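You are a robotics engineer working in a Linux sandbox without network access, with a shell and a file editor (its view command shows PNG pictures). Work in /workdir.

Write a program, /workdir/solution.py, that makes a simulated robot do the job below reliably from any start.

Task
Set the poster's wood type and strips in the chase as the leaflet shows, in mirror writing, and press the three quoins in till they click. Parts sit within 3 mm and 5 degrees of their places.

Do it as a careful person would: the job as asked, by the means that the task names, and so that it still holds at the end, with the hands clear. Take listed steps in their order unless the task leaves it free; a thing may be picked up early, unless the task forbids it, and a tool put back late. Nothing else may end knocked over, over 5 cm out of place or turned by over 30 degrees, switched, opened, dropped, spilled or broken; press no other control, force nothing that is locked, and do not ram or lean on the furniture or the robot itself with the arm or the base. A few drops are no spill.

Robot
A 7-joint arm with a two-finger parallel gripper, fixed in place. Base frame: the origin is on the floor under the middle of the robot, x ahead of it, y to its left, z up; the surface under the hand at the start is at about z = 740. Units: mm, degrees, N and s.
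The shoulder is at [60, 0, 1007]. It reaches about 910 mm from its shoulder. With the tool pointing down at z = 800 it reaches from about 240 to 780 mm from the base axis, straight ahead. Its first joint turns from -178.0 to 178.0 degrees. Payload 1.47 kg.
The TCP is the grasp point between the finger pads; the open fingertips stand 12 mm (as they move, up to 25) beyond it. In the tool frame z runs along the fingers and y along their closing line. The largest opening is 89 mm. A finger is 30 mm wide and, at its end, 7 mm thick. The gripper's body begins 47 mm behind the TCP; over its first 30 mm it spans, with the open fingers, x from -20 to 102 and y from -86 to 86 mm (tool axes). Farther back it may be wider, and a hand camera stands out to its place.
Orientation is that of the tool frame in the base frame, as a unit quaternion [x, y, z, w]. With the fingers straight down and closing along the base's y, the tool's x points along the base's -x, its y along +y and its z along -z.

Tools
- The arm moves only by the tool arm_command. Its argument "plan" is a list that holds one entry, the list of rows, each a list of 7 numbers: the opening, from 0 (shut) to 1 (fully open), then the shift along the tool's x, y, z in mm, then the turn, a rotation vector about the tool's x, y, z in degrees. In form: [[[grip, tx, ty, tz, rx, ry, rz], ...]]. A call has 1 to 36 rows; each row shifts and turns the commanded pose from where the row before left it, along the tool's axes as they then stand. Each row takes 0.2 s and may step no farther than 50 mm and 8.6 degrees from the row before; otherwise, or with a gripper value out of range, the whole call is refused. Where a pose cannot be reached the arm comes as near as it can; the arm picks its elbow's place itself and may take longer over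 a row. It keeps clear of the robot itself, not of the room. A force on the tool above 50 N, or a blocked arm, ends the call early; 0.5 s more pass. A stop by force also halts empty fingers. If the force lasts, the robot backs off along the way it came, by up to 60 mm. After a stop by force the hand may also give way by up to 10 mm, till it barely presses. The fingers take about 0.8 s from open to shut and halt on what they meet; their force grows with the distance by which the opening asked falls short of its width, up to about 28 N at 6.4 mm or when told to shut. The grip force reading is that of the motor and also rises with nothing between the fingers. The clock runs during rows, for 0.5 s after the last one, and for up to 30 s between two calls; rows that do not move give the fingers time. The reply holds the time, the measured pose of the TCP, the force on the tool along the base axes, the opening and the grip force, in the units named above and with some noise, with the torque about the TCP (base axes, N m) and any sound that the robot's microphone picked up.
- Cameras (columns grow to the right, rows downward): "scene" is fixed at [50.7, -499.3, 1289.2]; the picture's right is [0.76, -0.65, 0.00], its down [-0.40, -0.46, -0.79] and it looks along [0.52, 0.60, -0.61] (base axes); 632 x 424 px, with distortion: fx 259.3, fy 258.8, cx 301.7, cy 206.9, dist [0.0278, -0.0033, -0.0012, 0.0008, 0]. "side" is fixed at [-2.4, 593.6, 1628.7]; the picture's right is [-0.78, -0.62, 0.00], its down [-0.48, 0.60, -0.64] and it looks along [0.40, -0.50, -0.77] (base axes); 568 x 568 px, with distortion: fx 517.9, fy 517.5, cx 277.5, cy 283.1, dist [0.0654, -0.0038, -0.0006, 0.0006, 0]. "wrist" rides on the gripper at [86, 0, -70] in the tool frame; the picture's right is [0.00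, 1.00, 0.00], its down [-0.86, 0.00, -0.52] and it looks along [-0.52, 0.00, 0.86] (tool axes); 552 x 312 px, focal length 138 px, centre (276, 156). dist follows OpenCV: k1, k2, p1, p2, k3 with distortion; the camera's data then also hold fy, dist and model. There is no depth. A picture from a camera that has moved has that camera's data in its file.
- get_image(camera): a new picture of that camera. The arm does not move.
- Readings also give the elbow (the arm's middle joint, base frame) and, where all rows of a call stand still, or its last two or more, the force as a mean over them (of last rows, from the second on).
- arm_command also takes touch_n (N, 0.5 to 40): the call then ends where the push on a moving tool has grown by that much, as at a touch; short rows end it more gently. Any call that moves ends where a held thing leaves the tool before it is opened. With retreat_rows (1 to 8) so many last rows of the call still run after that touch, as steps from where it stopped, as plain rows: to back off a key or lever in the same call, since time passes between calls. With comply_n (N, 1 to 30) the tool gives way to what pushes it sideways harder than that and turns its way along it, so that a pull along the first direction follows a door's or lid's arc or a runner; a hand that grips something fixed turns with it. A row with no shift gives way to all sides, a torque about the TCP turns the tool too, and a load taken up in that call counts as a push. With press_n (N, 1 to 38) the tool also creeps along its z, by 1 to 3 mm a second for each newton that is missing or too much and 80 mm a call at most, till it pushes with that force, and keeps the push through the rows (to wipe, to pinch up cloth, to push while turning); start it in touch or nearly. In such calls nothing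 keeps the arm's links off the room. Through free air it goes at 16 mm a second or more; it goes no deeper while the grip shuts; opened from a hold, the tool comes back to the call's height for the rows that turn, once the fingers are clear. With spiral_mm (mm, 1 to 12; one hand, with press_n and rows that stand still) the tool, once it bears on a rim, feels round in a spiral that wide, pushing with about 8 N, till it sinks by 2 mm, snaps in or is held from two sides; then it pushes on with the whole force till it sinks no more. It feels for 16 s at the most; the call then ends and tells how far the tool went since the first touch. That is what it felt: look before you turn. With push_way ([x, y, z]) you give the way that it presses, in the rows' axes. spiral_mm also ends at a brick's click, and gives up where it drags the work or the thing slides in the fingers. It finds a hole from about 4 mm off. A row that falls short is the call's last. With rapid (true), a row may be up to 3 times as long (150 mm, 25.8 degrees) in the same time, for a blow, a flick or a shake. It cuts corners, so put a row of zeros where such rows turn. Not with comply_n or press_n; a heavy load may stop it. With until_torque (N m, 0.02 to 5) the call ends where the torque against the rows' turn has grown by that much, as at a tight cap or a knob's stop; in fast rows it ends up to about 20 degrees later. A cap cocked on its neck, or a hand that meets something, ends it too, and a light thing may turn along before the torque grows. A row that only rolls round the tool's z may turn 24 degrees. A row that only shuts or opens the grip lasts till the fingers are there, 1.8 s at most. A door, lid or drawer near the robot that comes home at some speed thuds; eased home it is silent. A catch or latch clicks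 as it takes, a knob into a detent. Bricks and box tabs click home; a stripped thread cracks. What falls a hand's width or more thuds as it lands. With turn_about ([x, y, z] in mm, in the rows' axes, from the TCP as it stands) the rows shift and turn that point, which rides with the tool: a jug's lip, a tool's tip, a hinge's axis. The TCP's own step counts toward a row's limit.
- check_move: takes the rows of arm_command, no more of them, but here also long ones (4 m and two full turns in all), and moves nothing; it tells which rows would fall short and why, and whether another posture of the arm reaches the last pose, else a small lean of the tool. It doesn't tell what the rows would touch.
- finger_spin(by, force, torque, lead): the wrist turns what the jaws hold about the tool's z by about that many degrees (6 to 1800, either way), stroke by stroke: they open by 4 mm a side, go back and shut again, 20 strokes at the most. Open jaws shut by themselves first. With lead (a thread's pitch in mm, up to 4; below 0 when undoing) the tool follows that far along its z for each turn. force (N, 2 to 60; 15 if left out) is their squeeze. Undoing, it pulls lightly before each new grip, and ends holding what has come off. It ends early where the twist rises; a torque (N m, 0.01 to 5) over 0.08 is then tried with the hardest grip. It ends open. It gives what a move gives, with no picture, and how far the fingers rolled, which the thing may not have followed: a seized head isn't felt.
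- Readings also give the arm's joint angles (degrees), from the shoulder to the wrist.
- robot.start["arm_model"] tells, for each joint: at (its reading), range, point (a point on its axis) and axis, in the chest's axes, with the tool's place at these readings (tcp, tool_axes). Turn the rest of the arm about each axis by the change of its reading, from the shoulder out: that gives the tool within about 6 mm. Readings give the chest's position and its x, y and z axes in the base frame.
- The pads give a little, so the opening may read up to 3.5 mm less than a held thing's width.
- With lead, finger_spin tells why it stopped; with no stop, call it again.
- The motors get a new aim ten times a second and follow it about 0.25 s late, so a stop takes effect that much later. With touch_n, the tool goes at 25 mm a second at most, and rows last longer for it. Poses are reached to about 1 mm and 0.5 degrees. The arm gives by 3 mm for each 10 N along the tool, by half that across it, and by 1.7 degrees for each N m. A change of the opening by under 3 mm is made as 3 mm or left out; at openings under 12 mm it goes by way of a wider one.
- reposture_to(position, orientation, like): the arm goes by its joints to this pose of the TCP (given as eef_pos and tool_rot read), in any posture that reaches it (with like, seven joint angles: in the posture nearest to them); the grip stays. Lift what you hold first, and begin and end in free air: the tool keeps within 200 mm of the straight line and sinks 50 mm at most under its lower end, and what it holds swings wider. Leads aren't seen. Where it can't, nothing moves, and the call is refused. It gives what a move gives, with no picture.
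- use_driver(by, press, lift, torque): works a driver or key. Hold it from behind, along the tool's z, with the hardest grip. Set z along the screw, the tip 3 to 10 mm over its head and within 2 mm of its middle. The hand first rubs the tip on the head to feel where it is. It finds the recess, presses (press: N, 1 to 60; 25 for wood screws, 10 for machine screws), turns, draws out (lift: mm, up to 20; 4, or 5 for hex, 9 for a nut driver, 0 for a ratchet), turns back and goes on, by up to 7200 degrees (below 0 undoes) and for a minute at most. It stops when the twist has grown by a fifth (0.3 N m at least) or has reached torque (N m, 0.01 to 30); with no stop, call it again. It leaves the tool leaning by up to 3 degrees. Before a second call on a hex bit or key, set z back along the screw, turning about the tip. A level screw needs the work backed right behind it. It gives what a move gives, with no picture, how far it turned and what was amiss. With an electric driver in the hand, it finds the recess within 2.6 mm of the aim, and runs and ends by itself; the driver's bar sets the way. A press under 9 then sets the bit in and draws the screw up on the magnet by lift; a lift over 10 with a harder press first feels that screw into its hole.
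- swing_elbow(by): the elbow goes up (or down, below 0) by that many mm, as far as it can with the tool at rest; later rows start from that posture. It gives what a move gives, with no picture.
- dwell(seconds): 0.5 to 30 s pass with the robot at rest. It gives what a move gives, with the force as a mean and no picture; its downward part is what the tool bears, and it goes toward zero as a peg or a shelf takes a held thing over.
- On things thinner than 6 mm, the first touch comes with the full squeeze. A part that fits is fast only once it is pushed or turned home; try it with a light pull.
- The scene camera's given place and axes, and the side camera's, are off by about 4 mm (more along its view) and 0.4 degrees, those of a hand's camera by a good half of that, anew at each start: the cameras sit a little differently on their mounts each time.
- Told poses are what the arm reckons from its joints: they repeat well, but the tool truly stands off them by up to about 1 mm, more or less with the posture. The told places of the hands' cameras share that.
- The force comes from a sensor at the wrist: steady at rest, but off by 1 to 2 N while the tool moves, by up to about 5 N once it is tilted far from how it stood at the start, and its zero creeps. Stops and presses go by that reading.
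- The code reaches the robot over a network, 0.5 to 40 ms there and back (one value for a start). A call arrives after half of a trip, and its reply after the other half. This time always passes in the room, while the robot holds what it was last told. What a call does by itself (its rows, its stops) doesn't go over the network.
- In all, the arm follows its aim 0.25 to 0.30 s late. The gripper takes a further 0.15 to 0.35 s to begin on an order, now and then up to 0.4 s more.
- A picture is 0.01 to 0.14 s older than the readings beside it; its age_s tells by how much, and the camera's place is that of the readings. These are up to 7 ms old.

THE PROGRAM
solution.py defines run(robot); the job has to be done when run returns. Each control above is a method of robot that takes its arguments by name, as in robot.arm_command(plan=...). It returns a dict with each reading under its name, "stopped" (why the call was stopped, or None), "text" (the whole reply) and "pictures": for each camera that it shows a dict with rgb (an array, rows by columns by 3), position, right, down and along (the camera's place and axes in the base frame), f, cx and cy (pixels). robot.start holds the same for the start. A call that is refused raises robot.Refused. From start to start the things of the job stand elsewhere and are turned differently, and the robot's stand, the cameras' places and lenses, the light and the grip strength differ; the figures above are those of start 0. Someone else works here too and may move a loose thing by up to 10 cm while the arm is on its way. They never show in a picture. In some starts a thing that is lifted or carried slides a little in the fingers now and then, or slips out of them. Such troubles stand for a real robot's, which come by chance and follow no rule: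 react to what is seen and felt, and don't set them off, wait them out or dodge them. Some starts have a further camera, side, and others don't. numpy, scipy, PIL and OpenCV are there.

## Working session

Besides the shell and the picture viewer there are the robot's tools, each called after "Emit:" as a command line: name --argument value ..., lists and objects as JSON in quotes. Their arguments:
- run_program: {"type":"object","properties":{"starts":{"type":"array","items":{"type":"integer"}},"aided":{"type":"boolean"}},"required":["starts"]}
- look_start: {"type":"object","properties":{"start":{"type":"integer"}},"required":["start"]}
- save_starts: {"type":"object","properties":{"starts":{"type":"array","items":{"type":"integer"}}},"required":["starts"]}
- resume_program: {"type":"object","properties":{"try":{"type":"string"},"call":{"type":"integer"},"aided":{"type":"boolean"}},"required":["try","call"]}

Start 0 reads:
time_s: 0.0
eef_pos: [486.5, -221.6, 989.8]
tool_rot: [-0.002, 1.0, -0.003, -0.002]
wrist_force: [0.0, 0.0, 0.0]
ft_torque: [0.0, 0.0, 0.0]
gripper_width: 88.8
grasp_force: 0.1
joint angles: [-25.7, 1.3, -1.6, 111.6, -0.4, 67.1, 152.7]
elbow: [113.0, -27.0, 1299.0]
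chest position: [-0.1, -0.1, 1007.0]
chest axes: [[1.0, 0.0, 0.0], [0.0, 1.0, 0.0], [0.0, 0.0, 1.0]]
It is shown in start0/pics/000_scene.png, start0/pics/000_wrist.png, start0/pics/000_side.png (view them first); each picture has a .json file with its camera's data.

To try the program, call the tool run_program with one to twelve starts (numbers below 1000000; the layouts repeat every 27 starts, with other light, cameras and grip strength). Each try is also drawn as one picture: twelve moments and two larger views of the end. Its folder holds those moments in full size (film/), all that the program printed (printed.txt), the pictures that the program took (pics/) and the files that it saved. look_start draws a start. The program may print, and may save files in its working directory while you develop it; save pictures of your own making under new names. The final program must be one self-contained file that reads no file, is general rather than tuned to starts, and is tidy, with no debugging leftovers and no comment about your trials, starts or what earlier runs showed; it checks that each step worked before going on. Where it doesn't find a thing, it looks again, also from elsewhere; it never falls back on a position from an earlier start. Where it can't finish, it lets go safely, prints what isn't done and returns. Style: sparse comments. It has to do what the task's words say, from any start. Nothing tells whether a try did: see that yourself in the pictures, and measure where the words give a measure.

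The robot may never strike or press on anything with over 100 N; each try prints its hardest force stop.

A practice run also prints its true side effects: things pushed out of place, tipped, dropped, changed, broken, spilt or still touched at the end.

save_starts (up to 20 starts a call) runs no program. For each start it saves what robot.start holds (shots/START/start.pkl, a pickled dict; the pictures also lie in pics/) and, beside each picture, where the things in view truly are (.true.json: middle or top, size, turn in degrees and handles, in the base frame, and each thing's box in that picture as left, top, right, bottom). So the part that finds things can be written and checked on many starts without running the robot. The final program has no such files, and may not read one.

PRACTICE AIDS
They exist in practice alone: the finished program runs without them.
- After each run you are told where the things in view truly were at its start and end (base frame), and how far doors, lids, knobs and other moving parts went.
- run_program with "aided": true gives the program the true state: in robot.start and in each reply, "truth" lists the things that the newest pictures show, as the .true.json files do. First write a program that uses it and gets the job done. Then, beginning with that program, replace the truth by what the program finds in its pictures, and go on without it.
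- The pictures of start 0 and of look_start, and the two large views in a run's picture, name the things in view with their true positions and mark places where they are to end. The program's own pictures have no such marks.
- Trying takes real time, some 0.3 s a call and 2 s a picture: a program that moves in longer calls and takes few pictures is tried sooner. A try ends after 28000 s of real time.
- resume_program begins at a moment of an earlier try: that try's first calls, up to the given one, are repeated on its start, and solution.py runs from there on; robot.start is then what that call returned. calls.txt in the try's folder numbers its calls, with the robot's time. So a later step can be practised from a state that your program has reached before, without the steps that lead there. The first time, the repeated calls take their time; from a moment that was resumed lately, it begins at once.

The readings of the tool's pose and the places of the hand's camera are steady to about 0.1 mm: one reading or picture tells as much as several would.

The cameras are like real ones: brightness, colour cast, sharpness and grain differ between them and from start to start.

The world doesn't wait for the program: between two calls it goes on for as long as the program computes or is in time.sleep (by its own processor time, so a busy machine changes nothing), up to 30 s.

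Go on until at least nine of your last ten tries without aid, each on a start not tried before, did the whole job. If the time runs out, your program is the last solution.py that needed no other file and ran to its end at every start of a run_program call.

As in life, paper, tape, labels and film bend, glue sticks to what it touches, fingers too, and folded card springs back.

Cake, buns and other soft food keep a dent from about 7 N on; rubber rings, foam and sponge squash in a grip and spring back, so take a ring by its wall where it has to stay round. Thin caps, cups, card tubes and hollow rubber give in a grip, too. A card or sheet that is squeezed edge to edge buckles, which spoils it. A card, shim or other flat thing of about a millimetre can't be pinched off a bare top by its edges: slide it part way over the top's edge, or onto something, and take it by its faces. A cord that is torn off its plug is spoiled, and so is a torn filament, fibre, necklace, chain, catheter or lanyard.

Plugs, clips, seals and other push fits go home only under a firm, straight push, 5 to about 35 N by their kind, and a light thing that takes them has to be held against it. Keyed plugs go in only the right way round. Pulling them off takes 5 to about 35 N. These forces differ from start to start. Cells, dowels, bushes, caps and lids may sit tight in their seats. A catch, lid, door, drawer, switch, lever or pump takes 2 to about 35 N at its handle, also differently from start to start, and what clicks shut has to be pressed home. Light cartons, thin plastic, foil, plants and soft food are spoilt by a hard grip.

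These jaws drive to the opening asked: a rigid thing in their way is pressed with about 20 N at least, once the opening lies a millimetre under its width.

```bash
cd /workdir; ls -laR . | head -50; nproc; free -g; python3 -V; for f in start0/pics/*.json; do echo $f; cat $f; echo; done
```

```text
.:
total 16
drwxr-xr-x  4 agent agent 4096 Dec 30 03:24 .
drwxr-xr-x 22 root  root  4096 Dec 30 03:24 ..
drwxr-xr-x  2 agent agent 4096 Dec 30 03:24 pics
drwxr-xr-x  3 agent agent 4096 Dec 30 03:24 start0

./pics:
total 8
drwxr-xr-x 2 agent agent 4096 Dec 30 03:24 .
drwxr-xr-x 4 agent agent 4096 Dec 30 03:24 ..

./start0:
total 12
drwxr-xr-x 3 agent agent 4096 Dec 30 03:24 .
drwxr-xr-x 4 agent agent 4096 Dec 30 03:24 ..
drwxr-xr-x 2 agent agent 4096 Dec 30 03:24 pics

./start0/pics:
total 1244
drwxr-xr-x 2 agent agent   4096 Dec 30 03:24 .
drwxr-xr-x 3 agent agent   4096 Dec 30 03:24 ..
-rw-r--r-- 1 agent agent    269 Jan  1  1970 000_scene.json
-rw-r--r-- 1 agent agent 387527 Jan  1  1970 000_scene.png
-rw-r--r-- 1 agent agent    275 Jan  1  1970 000_side.json
-rw-r--r-- 1 agent agent 547405 Jan  1  1970 000_side.png
-rw-r--r-- 1 agent agent    196 Jan  1  1970 000_wrist.json
-rw-r--r-- 1 agent agent 311605 Jan  1  1970 000_wrist.png
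2
               total        used        free      shared  buff/cache   available
Mem:               3           0           3           0           0           3
Swap:              0           0           0
Python 3.13.15
start0/pics/000_scene.json
{"position": [50.7, -499.3, 1289.2], "right": [0.759, -0.651, 0.0], "down": [-0.3971, -0.463, -0.7924], "along": [0.5159, 0.6015, -0.61], "f": 259.3, "cx": 301.7, "cy": 206.9, "fy": 258.8, "dist": [0.0278, -0.0033, -0.0012, 0.0008, 0], "model": "radial", "age_s": 0.07}
start0/pics/000_side.json
{"position": [-2.4, 593.6, 1628.7], "right": [-0.7848, -0.6197, 0.0], "down": [-0.4774, 0.6046, -0.6376], "along": [0.3951, -0.5004, -0.7704], "f": 517.9, "cx": 277.5, "cy": 283.1, "fy": 517.5, "dist": [0.0654, -0.0038, -0.0006, 0.0006, 0], "model": "radial", "age_s": 0.082}
start0/pics/000_wrist.json
{"position": [401.8, -222.7, 1059.8], "right": [-0.0035, 1.0, -0.0053], "down": [0.8586, 0.0058, 0.5127], "along": [0.5126, -0.0028, -0.8586], "f": 137.6, "cx": 276.0, "cy": 156.0, "age_s": 0.027}
```

View /workdir/start0/pics/000_scene.png

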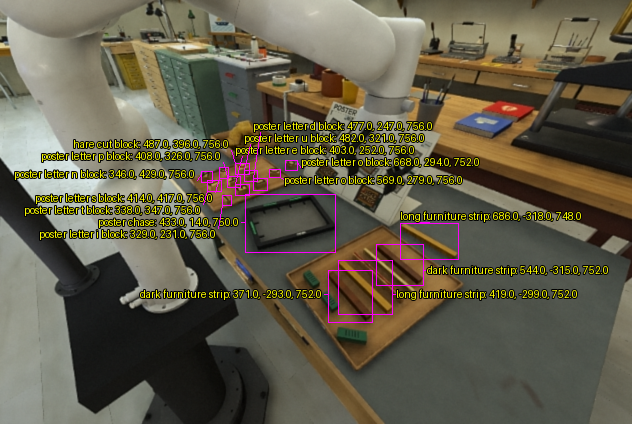

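View /workdir/start0/pics/000_wrist.png

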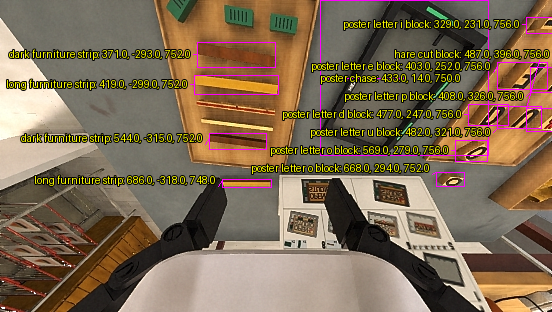

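View /workdir/start0/pics/000_side.png

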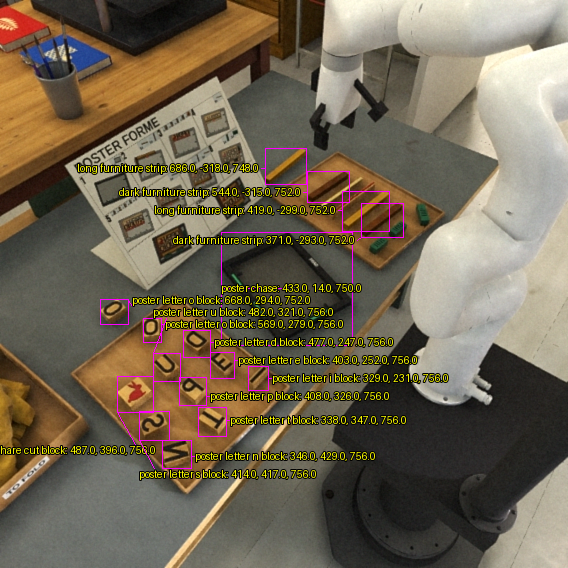

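Emit:
save_starts --starts '[0,1,2,3,4,5,6,7,8,9,10,11,12,13]'

```text
shots/0: start.pkl, pics/000_scene.true.json, pics/000_wrist.true.json, pics/000_side.true.json
shots/1: start.pkl, pics/000_scene.true.json, pics/000_wrist.true.json, pics/000_side.true.json
shots/2: start.pkl, pics/000_scene.true.json, pics/000_wrist.true.json, pics/000_side.true.json
shots/3: start.pkl, pics/000_scene.true.json, pics/000_wrist.true.json, pics/000_side.true.json
shots/4: start.pkl, pics/000_scene.true.json, pics/000_wrist.true.json, pics/000_side.true.json
shots/5: start.pkl, pics/000_scene.true.json, pics/000_wrist.true.json, pics/000_side.true.json
shots/6: start.pkl, pics/000_scene.true.json, pics/000_wrist.true.json, pics/000_side.true.json
shots/7: start.pkl, pics/000_scene.true.json, pics/000_wrist.true.json, pics/000_side.true.json
shots/8: start.pkl, pics/000_scene.true.json, pics/000_wrist.true.json, pics/000_side.true.json
shots/9: start.pkl, pics/000_scene.true.json, pics/000_wrist.true.json, pics/000_side.true.json
shots/10: start.pkl, pics/000_scene.true.json, pics/000_wrist.true.json, pics/000_side.true.json
shots/11: start.pkl, pics/000_scene.true.json, pics/000_wrist.true.json, pics/000_side.true.json
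shots/12: start.pkl, pics/000_scene.true.json, pics/000_wrist.true.json, pics/000_side.true.json
shots/13: start.pkl, pics/000_scene.true.json, pics/000_wrist.true.json, pics/000_side.true.json
```

Emit:
look_start --start 1

```text
time_s: 0.0
eef_pos: [399.5, 233.8, 1083.2]
tool_rot: [0.0, 1.0, 0.0, 0.0]
wrist_force: [0.0, 0.0, 0.0]
ft_torque: [0.0, 0.0, 0.0]
gripper_width: 88.8
grasp_force: 0.1
joint angles: [47.1, -13.1, -10.9, 111.4, -2.5, 81.5, -143.2]
elbow: [56.2, -19.0, 1304.0]
chest position: [0.1, 0.0, 1006.9]
chest axes: [[1.0, 0.0, 0.0], [0.0, 1.0, 0.0], [0.0, 0.0, 1.0]]
pictures: runs/002_start1/pics/000_scene.png, runs/002_start1/pics/000_wrist.png, runs/002_start1/pics/000_side.png
```

```bash
cd /workdir; ls -R shots/0 runs; for f in shots/0/pics/*.true.json; do echo $f; cat $f; echo; done; python3 -c "
import pickle
d=pickle.load(open('shots/0/start.pkl','rb'))
for k,v in d.items():
    if k!='pictures': print(k,':',v)
for k,v in d['pictures'].items(): print(k,{a:(b if a!='rgb' else b.shape) for a,b in v.items()})
"
```

```text
runs:
002_start1

runs/002_start1:
pics

runs/002_start1/pics:
000_scene.json
000_scene.png
000_side.json
000_side.png
000_wrist.json
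000_wrist.png

shots/0:
pics
start.pkl

shots/0/pics:
000_scene.json
000_scene.png
000_scene.true.json
000_side.json
000_side.png
000_side.true.json
000_wrist.json
000_wrist.png
000_wrist.true.json
shots/0/pics/000_scene.true.json
{"time_s": 0.0, "things": [{"name": "poster chase", "centre": [433.0, 14.0, 750.0], "size": [245.0, 185.0, 21.0], "yaw": 161.0, "tilt": 0, "foot_top_z": [740.0, 761.0], "box": [245, 194, 335, 252]}, {"name": "poster letter o block", "centre": [569.0, 279.0, 756.0], "size": [32.0, 42.0, 23.0], "yaw": 48.0, "tilt": 0, "foot_top_z": [744.0, 767.0], "box": [269, 169, 280, 177]}, {"name": "poster letter p block", "centre": [408.0, 326.0, 756.0], "size": [28.0, 42.0, 23.0], "yaw": -90.0, "tilt": 0, "foot_top_z": [744.0, 767.0], "box": [227, 176, 240, 187]}, {"name": "poster letter e block", "centre": [403.0, 252.0, 756.0], "size": [25.0, 42.0, 23.0], "yaw": 85.0, "tilt": 0, "foot_top_z": [744.0, 767.0], "box": [235, 184, 249, 195]}, {"name": "poster letter n block", "centre": [346.0, 429.0, 756.0], "size": [31.0, 42.0, 23.0], "yaw": -35.0, "tilt": 0, "foot_top_z": [744.0, 767.0], "box": [201, 171, 212, 182]}, {"name": "hare cut block", "centre": [487.0, 396.0, 756.0], "size": [46.0, 42.0, 23.0], "yaw": -96.0, "tilt": 0, "foot_top_z": [744.0, 767.0], "box": [235, 163, 249, 174]}, {"name": "poster letter s block", "centre": [414.0, 417.0, 756.0], "size": [28.0, 42.0, 23.0], "yaw": 158.0, "tilt": 0, "foot_top_z": [744.0, 767.0], "box": [219, 167, 228, 178]}, {"name": "poster letter t block", "centre": [338.0, 347.0, 756.0], "size": [27.0, 42.0, 23.0], "yaw": 96.0, "tilt": 0, "foot_top_z": [744.0, 767.0], "box": [207, 180, 221, 191]}, {"name": "poster letter u block", "centre": [482.0, 321.0, 756.0], "size": [30.0, 42.0, 23.0], "yaw": -97.0, "tilt": 0, "foot_top_z":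 [744.0, 767.0], "box": [244, 170, 257, 181]}, {"name": "poster letter d block", "centre": [477.0, 247.0, 756.0], "size": [30.0, 42.0, 23.0], "yaw": -90.0, "tilt": 0, "foot_top_z": [744.0, 767.0], "box": [253, 178, 267, 190]}, {"name": "poster letter i block", "centre": [329.0, 231.0, 756.0], "size": [14.0, 42.0, 23.0], "yaw": 178.0, "tilt": 0, "foot_top_z": [744.0, 767.0], "box": [222, 195, 231, 205]}, {"name": "poster letter o block", "centre": [668.0, 294.0, 752.0], "size": [32.0, 42.0, 23.0], "yaw": -7.0, "tilt": 0, "foot_top_z": [740.0, 763.0], "box": [285, 160, 297, 170]}, {"name": "long furniture strip", "centre": [686.0, -318.0, 748.0], "size": [162.0, 17.0, 16.0], "yaw": 90.0, "tilt": 0, "foot_top_z": [740.0, 756.0], "box": [400, 223, 458, 259]}, {"name": "long furniture strip", "centre": [419.0, -299.0, 752.0], "size": [162.0, 17.0, 16.0], "yaw": -96.0, "tilt": 0, "foot_top_z": [744.0, 760.0], "box": [338, 260, 392, 314]}, {"name": "dark furniture strip", "centre": [544.0, -315.0, 752.0], "size": [137.0, 17.0, 16.0], "yaw": -98.0, "tilt": 0, "foot_top_z": [744.0, 760.0], "box": [376, 244, 423, 285]}, {"name": "dark furniture strip", "centre": [371.0, -293.0, 752.0], "size": [137.0, 17.0, 16.0], "yaw": -98.0, "tilt": 0, "foot_top_z": [744.0, 760.0], "box": [328, 270, 372, 322]}]}
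shots/0/pics/000_side.true.json
{"time_s": 0.0, "things": [{"name": "poster chase", "centre": [433.0, 14.0, 750.0], "size": [245.0, 185.0, 21.0], "yaw": 161.0, "tilt": 0, "foot_top_z": [740.0, 761.0], "box": [221, 232, 352, 345]}, {"name": "poster letter o block", "centre": [569.0, 279.0, 756.0], "size": [32.0, 42.0, 23.0], "yaw": 48.0, "tilt": 0, "foot_top_z": [744.0, 767.0], "box": [143, 318, 161, 342]}, {"name": "poster letter p block", "centre": [408.0, 326.0, 756.0], "size": [28.0, 42.0, 23.0], "yaw": -90.0, "tilt": 0, "foot_top_z": [744.0, 767.0], "box": [179, 377, 206, 405]}, {"name": "poster letter e block", "centre": [403.0, 252.0, 756.0], "size": [25.0, 42.0, 23.0], "yaw": 85.0, "tilt": 0, "foot_top_z": [744.0, 767.0], "box": [210, 352, 234, 378]}, {"name": "poster letter n block", "centre": [346.0, 429.0, 756.0], "size": [31.0, 42.0, 23.0], "yaw": -35.0, "tilt": 0, "foot_top_z": [744.0, 767.0], "box": [162, 440, 191, 468]}, {"name": "hare cut block", "centre": [487.0, 396.0, 756.0], "size": [46.0, 42.0, 23.0], "yaw": -96.0, "tilt": 0, "foot_top_z": [744.0, 767.0], "box": [117, 376, 153, 412]}, {"name": "poster letter s block", "centre": [414.0, 417.0, 756.0], "size": [28.0, 42.0, 23.0], "yaw": 158.0, "tilt": 0, "foot_top_z": [744.0, 767.0], "box": [139, 411, 169, 440]}, {"name": "poster letter t block", "centre": [338.0, 347.0, 756.0], "size": [27.0, 42.0, 23.0], "yaw": 96.0, "tilt": 0, "foot_top_z": [744.0, 767.0], "box": [198, 407, 226, 436]}, {"name": "poster letter u block", "centre": [482.0, 321.0, 756.0], "size": [30.0, 42.0, 23.0], "yaw": -97.0, "tilt": 0, "foot_top_z": [744.0, 767.0], "box": [153, 353, 180, 381]}, {"name": "poster letter d block", "centre": [477.0, 247.0, 756.0], "size": [30.0, 42.0, 23.0], "yaw": -90.0, "tilt": 0, "foot_top_z": [744.0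, 767.0], "box": [183, 330, 210, 357]}, {"name": "poster letter i block", "centre": [329.0, 231.0, 756.0], "size": [14.0, 42.0, 23.0], "yaw": 178.0, "tilt": 0, "foot_top_z": [744.0, 767.0], "box": [248, 366, 268, 390]}, {"name": "poster letter o block", "centre": [668.0, 294.0, 752.0], "size": [32.0, 42.0, 23.0], "yaw": -7.0, "tilt": 0, "foot_top_z": [740.0, 763.0], "box": [100, 299, 128, 324]}, {"name": "long furniture strip", "centre": [686.0, -318.0, 748.0], "size": [162.0, 17.0, 16.0], "yaw": 90.0, "tilt": 0, "foot_top_z": [740.0, 756.0], "box": [265, 148, 306, 184]}, {"name": "long furniture strip", "centre": [419.0, -299.0, 752.0], "size": [162.0, 17.0, 16.0], "yaw": -96.0, "tilt": 0, "foot_top_z": [744.0, 760.0], "box": [342, 191, 389, 231]}, {"name": "dark furniture strip", "centre": [544.0, -315.0, 752.0], "size": [137.0, 17.0, 16.0], "yaw": -98.0, "tilt": 0, "foot_top_z": [744.0, 760.0], "box": [307, 171, 349, 202]}, {"name": "dark furniture strip", "centre": [371.0, -293.0, 752.0], "size": [137.0, 17.0, 16.0], "yaw": -98.0, "tilt": 0, "foot_top_z": [744.0, 760.0], "box": [361, 203, 403, 237]}]}
shots/0/pics/000_wrist.true.json
{"time_s": 0.0, "things": [{"name": "poster chase", "centre": [433.0, 14.0, 750.0], "size": [245.0, 185.0, 21.0], "yaw": 161.0, "tilt": 0, "foot_top_z": [740.0, 761.0], "box": [320, 0, 488, 155]}, {"name": "poster letter o block", "centre": [569.0, 279.0, 756.0], "size": [32.0, 42.0, 23.0], "yaw": 48.0, "tilt": 0, "foot_top_z": [744.0, 767.0], "box": [455, 140, 487, 161]}, {"name": "poster letter p block", "centre": [408.0, 326.0, 756.0], "size": [28.0, 42.0, 23.0], "yaw": -90.0, "tilt": 0, "foot_top_z": [744.0, 767.0], "box": [530, 67, 552, 92]}, {"name": "poster letter e block", "centre": [403.0, 252.0, 756.0], "size": [25.0, 42.0, 23.0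], "yaw": 85.0, "tilt": 0, "foot_top_z": [744.0, 767.0], "box": [497, 62, 547, 89]}, {"name": "poster letter n block", "centre": [346.0, 429.0, 756.0], "size": [31.0, 42.0, 23.0], "yaw": -35.0, "tilt": 0, "foot_top_z": [744.0, 767.0]}, {"name": "hare cut block", "centre": [487.0, 396.0, 756.0], "size": [46.0, 42.0, 23.0], "yaw": -96.0, "tilt": 0, "foot_top_z": [744.0, 767.0], "box": [526, 108, 552, 131]}, {"name": "poster letter s block", "centre": [414.0, 417.0, 756.0], "size": [28.0, 42.0, 23.0], "yaw": 158.0, "tilt": 0, "foot_top_z": [744.0, 767.0]}, {"name": "poster letter t block", "centre": [338.0, 347.0, 756.0], "size": [27.0, 42.0, 23.0], "yaw": 96.0, "tilt": 0, "foot_top_z": [744.0, 767.0]}, {"name": "poster letter u block", "centre": [482.0, 321.0, 756.0], "size": [30.0, 42.0, 23.0], "yaw": -97.0, "tilt": 0, "foot_top_z": [744.0, 767.0], "box": [497, 106, 541, 128]}, {"name": "poster letter d block", "centre": [477.0, 247.0, 756.0], "size": [30.0, 42.0, 23.0], "yaw": -90.0, "tilt": 0, "foot_top_z": [744.0, 767.0], "box": [468, 104, 508, 125]}, {"name": "poster letter i block", "centre": [329.0, 231.0, 756.0], "size": [14.0, 42.0, 23.0], "yaw": 178.0, "tilt": 0, "foot_top_z": [744.0, 767.0], "box": [526, 17, 552, 33]}, {"name": "poster letter o block", "centre": [668.0, 294.0, 752.0], "size": [32.0, 42.0, 23.0], "yaw": -7.0, "tilt": 0, "foot_top_z": [740.0, 763.0], "box": [436, 172, 464, 186]}, {"name": "long furniture strip", "centre": [686.0, -318.0, 748.0], "size": [162.0, 17.0, 16.0], "yaw": 90.0, "tilt": 0, "foot_top_z": [740.0, 756.0], "box": [222, 179, 271, 187]}, {"name": "long furniture strip", "centre": [419.0, -299.0, 752.0], "size": [162.0, 17.0, 16.0], "yaw": -96.0, "tilt": 0, "foot_top_z": [744.0, 760.0], "box": [194, 75, 278, 94]}, {"name": "dark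 furniture strip", "centre": [544.0, -315.0, 752.0], "size": [137.0, 17.0, 16.0], "yaw": -98.0, "tilt": 0, "foot_top_z": [744.0, 760.0], "box": [209, 133, 266, 149]}, {"name": "dark furniture strip", "centre": [371.0, -293.0, 752.0], "size": [137.0, 17.0, 16.0], "yaw": -98.0, "tilt": 0, "foot_top_z": [744.0, 760.0], "box": [197, 42, 275, 67]}]}
stopped : None
text : time_s: 0.0
eef_pos: [486.5, -221.6, 989.8]
tool_rot: [-0.002, 1.0, -0.003, -0.002]
wrist_force: [0.0, 0.0, 0.0]
ft_torque: [0.0, 0.0, 0.0]
gripper_width: 88.8
grasp_force: 0.1
joint angles: [-25.7, 1.3, -1.6, 111.6, -0.4, 67.1, 152.7]
elbow: [113.0, -27.0, 1299.0]
chest position: [-0.1, -0.1, 1007.0]
chest axes: [[1.0, 0.0, 0.0], [0.0, 1.0, 0.0], [0.0, 0.0, 1.0]]
time_s : 0.0
eef_pos : [486.5, -221.6, 989.8]
tool_rot : [-0.002, 1.0, -0.003, -0.002]
wrist_force : [0.0, 0.0, 0.0]
ft_torque : [0.0, 0.0, 0.0]
gripper_width : 88.8
grasp_force : 0.1
joint angles : [-25.7, 1.3, -1.6, 111.6, -0.4, 67.1, 152.7]
elbow : [113.0, -27.0, 1299.0]
chest position : [-0.1, -0.1, 1007.0]
chest axes : [[1.0, 0.0, 0.0], [0.0, 1.0, 0.0], [0.0, 0.0, 1.0]]
arm_model : {'at': [-25.7, 1.28, -1.57, 111.64, -0.41, 67.1, 152.68], 'range': [[-175.0, 175.0], [-116.0, 118.0], [-175.0, 175.0], [-3.0, 181.0], [-175.0, 175.0], [-95.0, 178.0], [-175.0, 175.0]], 'point': [[60.0, 0.0, 0.0], [60.0, 0.0, 0.0], [65.9, -2.8, 292.9], [112.5, -26.9, 291.8], [419.7, -185.3, 229.8], [419.7, -185.3, 229.8], [487.0, -220.5, 132.7]], 'axis': [[0.0, 0.0, 1.0], [0.4337, 0.9011, 0.0], [0.0201, -0.0097, 0.9998], [0.4582, 0.8888, -0.0006], [0.8186, -0.4223, -0.3894], [0.4557, 0.8901, -0.0072], [-0.0037, -0.0062, -1.0]], 'slides': [False, False, False, False, False, False, False], 'tcp': [486.5, -221.5, -17.1], 'tool_axes': [[-1.0, -0.0036, 0.0037], [-0.0036, 1.0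, -0.0062], [-0.0037, -0.0062, -1.0]]}
scene {'position': array([  50.7, -499.3, 1289.2]), 'right': array([ 0.759, -0.651,  0.   ]), 'down': array([-0.3971, -0.463 , -0.7924]), 'along': array([ 0.5159,  0.6015, -0.61  ]), 'f': 259.3, 'cx': 301.7, 'cy': 206.9, 'fy': 258.8, 'dist': array([ 0.0278, -0.0033, -0.0012,  0.0008,  0.    ]), 'model': 'radial', 'age_s': 0.07, 'rgb': (424, 632, 3)}
wrist {'position': array([ 401.8, -222.7, 1059.8]), 'right': array([-0.0035,  1.    , -0.0053]), 'down': array([0.8586, 0.0058, 0.5127]), 'along': array([ 0.5126, -0.0028, -0.8586]), 'f': 137.6, 'cx': 276.0, 'cy': 156.0, 'age_s': 0.027, 'rgb': (312, 552, 3)}
side {'position': array([  -2.4,  593.6, 1628.7]), 'right': array([-0.7848, -0.6197,  0.    ]), 'down': array([-0.4774,  0.6046, -0.6376]), 'along': array([ 0.3951, -0.5004, -0.7704]), 'f': 517.9, 'cx': 277.5, 'cy': 283.1, 'fy': 517.5, 'dist': array([ 0.0654, -0.0038, -0.0006,  0.0006,  0.    ]), 'model': 'radial', 'age_s': 0.082, 'rgb': (568, 568, 3)}
```

View /workdir/runs/002_start1/pics/000_scene.png

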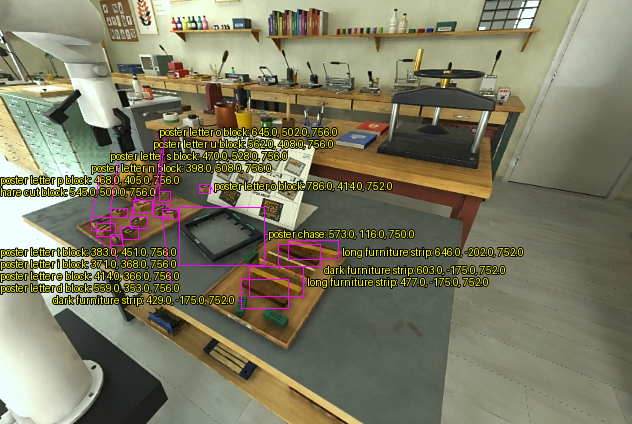

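View /workdir/runs/002_start1/pics/000_wrist.png

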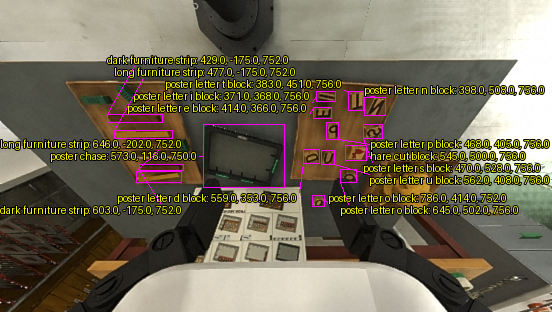

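View /workdir/runs/002_start1/pics/000_side.png

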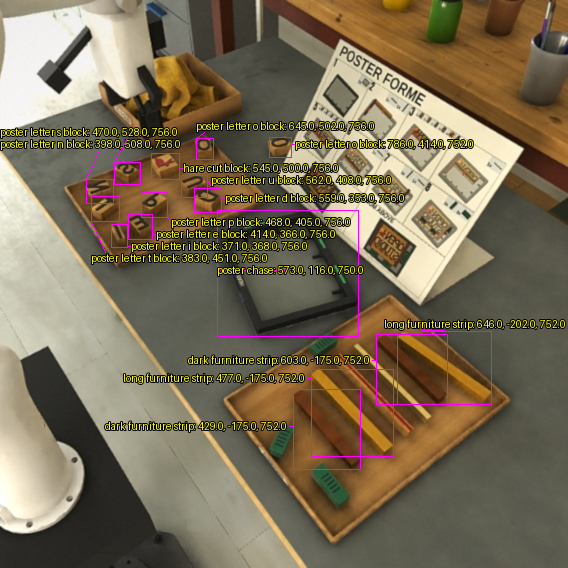

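```bash
cd /workdir; mkdir -p v; cat > up.py <<'E'
import sys
from PIL import Image
# up.py src dst scale [l t r b]
im=Image.open(sys.argv[1]).convert('RGB'); s=float(sys.argv[3])
if len(sys.argv)>4: im=im.crop(tuple(map(int,sys.argv[4:8])))
im.resize((int(im.width*s),int(im.height*s)),Image.BICUBIC).save(sys.argv[2])
E
python3 up.py shots/0/pics/000_side.png v/a.png 2.4; python3 up.py shots/0/pics/000_wrist.png v/b.png 2.6; ls shots/*/pics/*.png; python3 -c "import cv2,scipy,numpy;print(cv2.__version__,scipy.__version__,numpy.__version__)"; pip list 2>/dev/null
```

```text
shots/0/pics/000_scene.png
shots/0/pics/000_side.png
shots/0/pics/000_wrist.png
shots/1/pics/000_scene.png
shots/1/pics/000_side.png
shots/1/pics/000_wrist.png
shots/10/pics/000_scene.png
shots/10/pics/000_side.png
shots/10/pics/000_wrist.png
shots/11/pics/000_scene.png
shots/11/pics/000_side.png
shots/11/pics/000_wrist.png
shots/12/pics/000_scene.png
shots/12/pics/000_side.png
shots/12/pics/000_wrist.png
shots/13/pics/000_scene.png
shots/13/pics/000_side.png
shots/13/pics/000_wrist.png
shots/2/pics/000_scene.png
shots/2/pics/000_side.png
shots/2/pics/000_wrist.png
shots/3/pics/000_scene.png
shots/3/pics/000_side.png
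shots/3/pics/000_wrist.png
shots/4/pics/000_scene.png
shots/4/pics/000_side.png
shots/4/pics/000_wrist.png
shots/5/pics/000_scene.png
shots/5/pics/000_side.png
shots/5/pics/000_wrist.png
shots/6/pics/000_scene.png
shots/6/pics/000_side.png
shots/6/pics/000_wrist.png
shots/7/pics/000_scene.png
shots/7/pics/000_side.png
shots/7/pics/000_wrist.png
shots/8/pics/000_scene.png
shots/8/pics/000_side.png
shots/8/pics/000_wrist.png
shots/9/pics/000_scene.png
shots/9/pics/000_side.png
shots/9/pics/000_wrist.png
4.12.0 1.16.1 2.3.5
```

View /workdir/v/a.png

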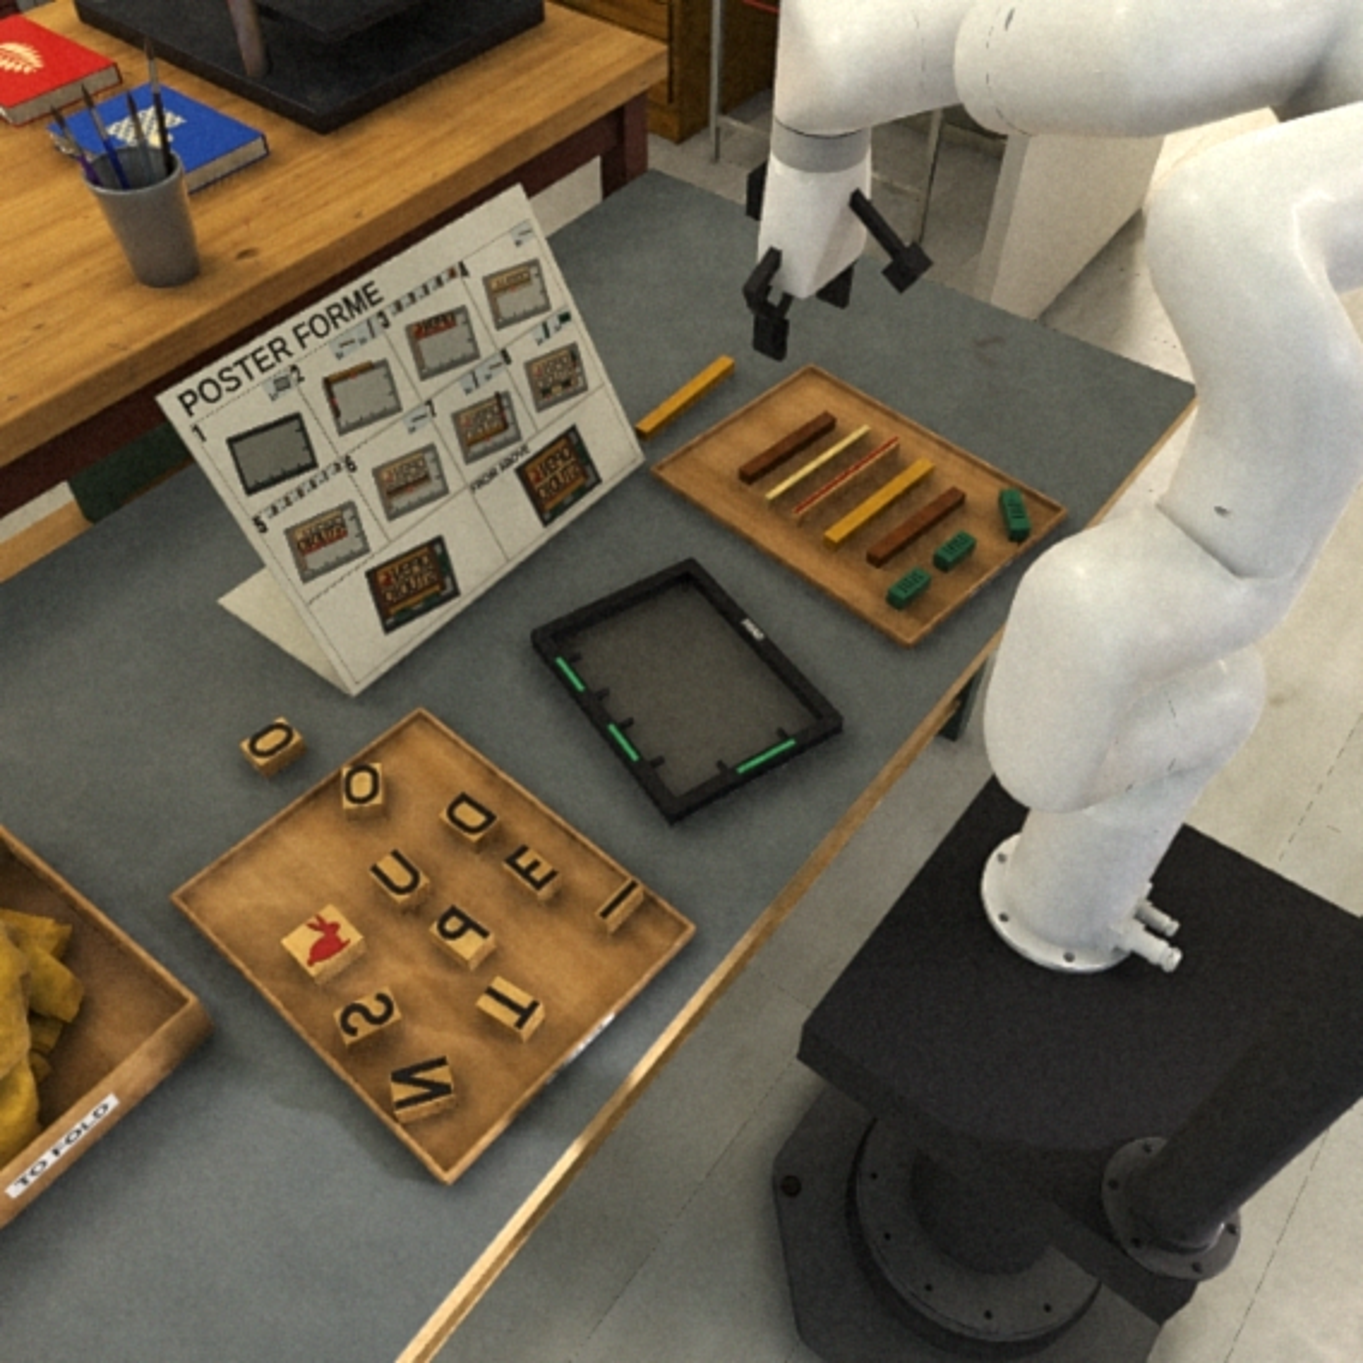

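View /workdir/v/b.png

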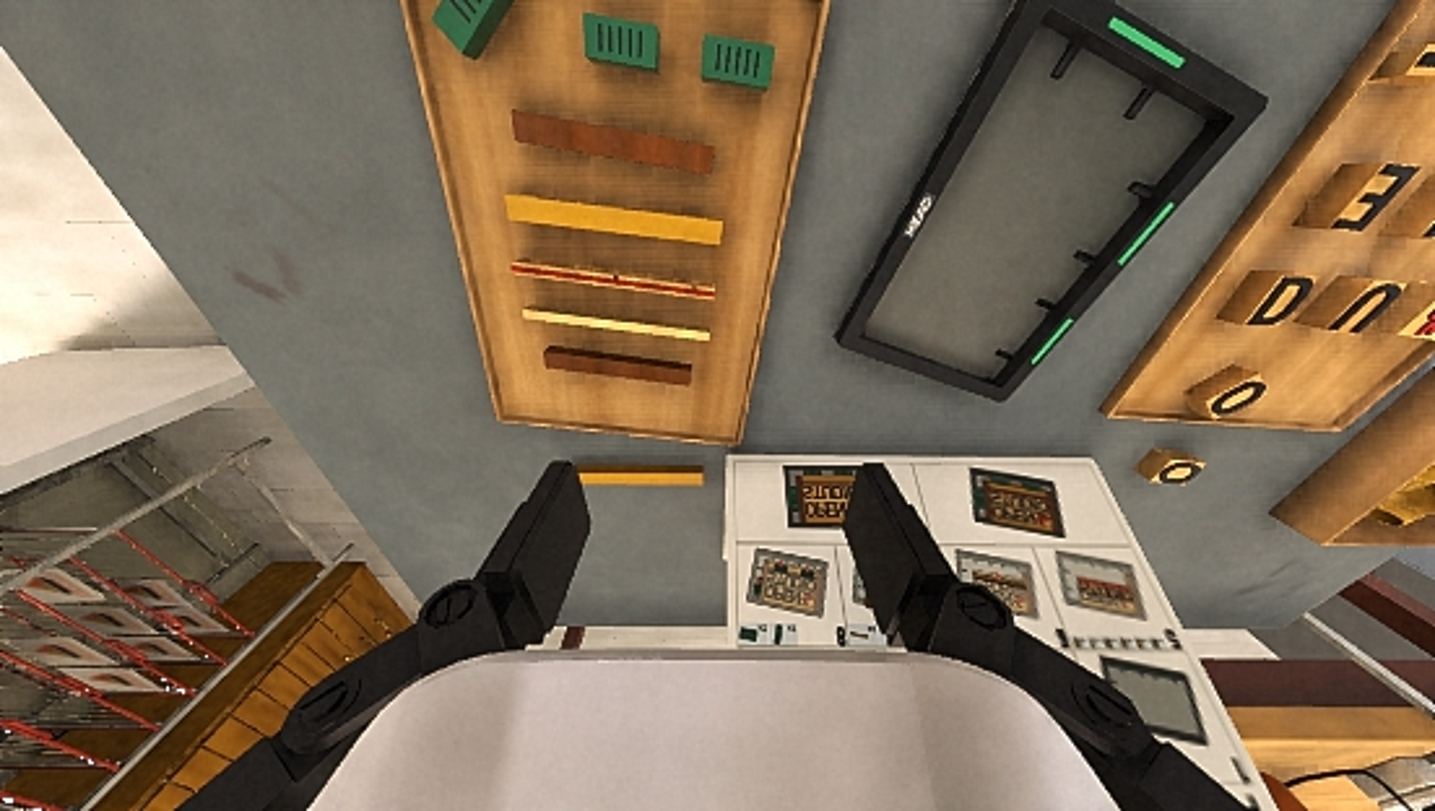

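Emit:
save_starts --starts '[14,15,16,17,18,19,20,21,22,23,24,25,26,27,28,54]'

```text
shots/14: start.pkl, pics/000_scene.true.json, pics/000_wrist.true.json, pics/000_side.true.json
shots/15: start.pkl, pics/000_scene.true.json, pics/000_wrist.true.json, pics/000_side.true.json
shots/16: start.pkl, pics/000_scene.true.json, pics/000_wrist.true.json, pics/000_side.true.json
shots/17: start.pkl, pics/000_scene.true.json, pics/000_wrist.true.json, pics/000_side.true.json
shots/18: start.pkl, pics/000_scene.true.json, pics/000_wrist.true.json, pics/000_side.true.json
shots/19: start.pkl, pics/000_scene.true.json, pics/000_wrist.true.json, pics/000_side.true.json
shots/20: start.pkl, pics/000_scene.true.json, pics/000_wrist.true.json, pics/000_side.true.json
shots/21: start.pkl, pics/000_scene.true.json, pics/000_wrist.true.json, pics/000_side.true.json
shots/22: start.pkl, pics/000_scene.true.json, pics/000_wrist.true.json, pics/000_side.true.json
shots/23: start.pkl, pics/000_scene.true.json, pics/000_wrist.true.json, pics/000_side.true.json
shots/24: start.pkl, pics/000_scene.true.json, pics/000_wrist.true.json, pics/000_side.true.json
shots/25: start.pkl, pics/000_scene.true.json, pics/000_wrist.true.json, pics/000_side.true.json
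shots/26: start.pkl, pics/000_scene.true.json, pics/000_wrist.true.json, pics/000_side.true.json
shots/27: start.pkl, pics/000_scene.true.json, pics/000_wrist.true.json, pics/000_side.true.json
shots/28: start.pkl, pics/000_scene.true.json, pics/000_wrist.true.json, pics/000_side.true.json
shots/54: start.pkl, pics/000_scene.true.json, pics/000_wrist.true.json, pics/000_side.true.json
```

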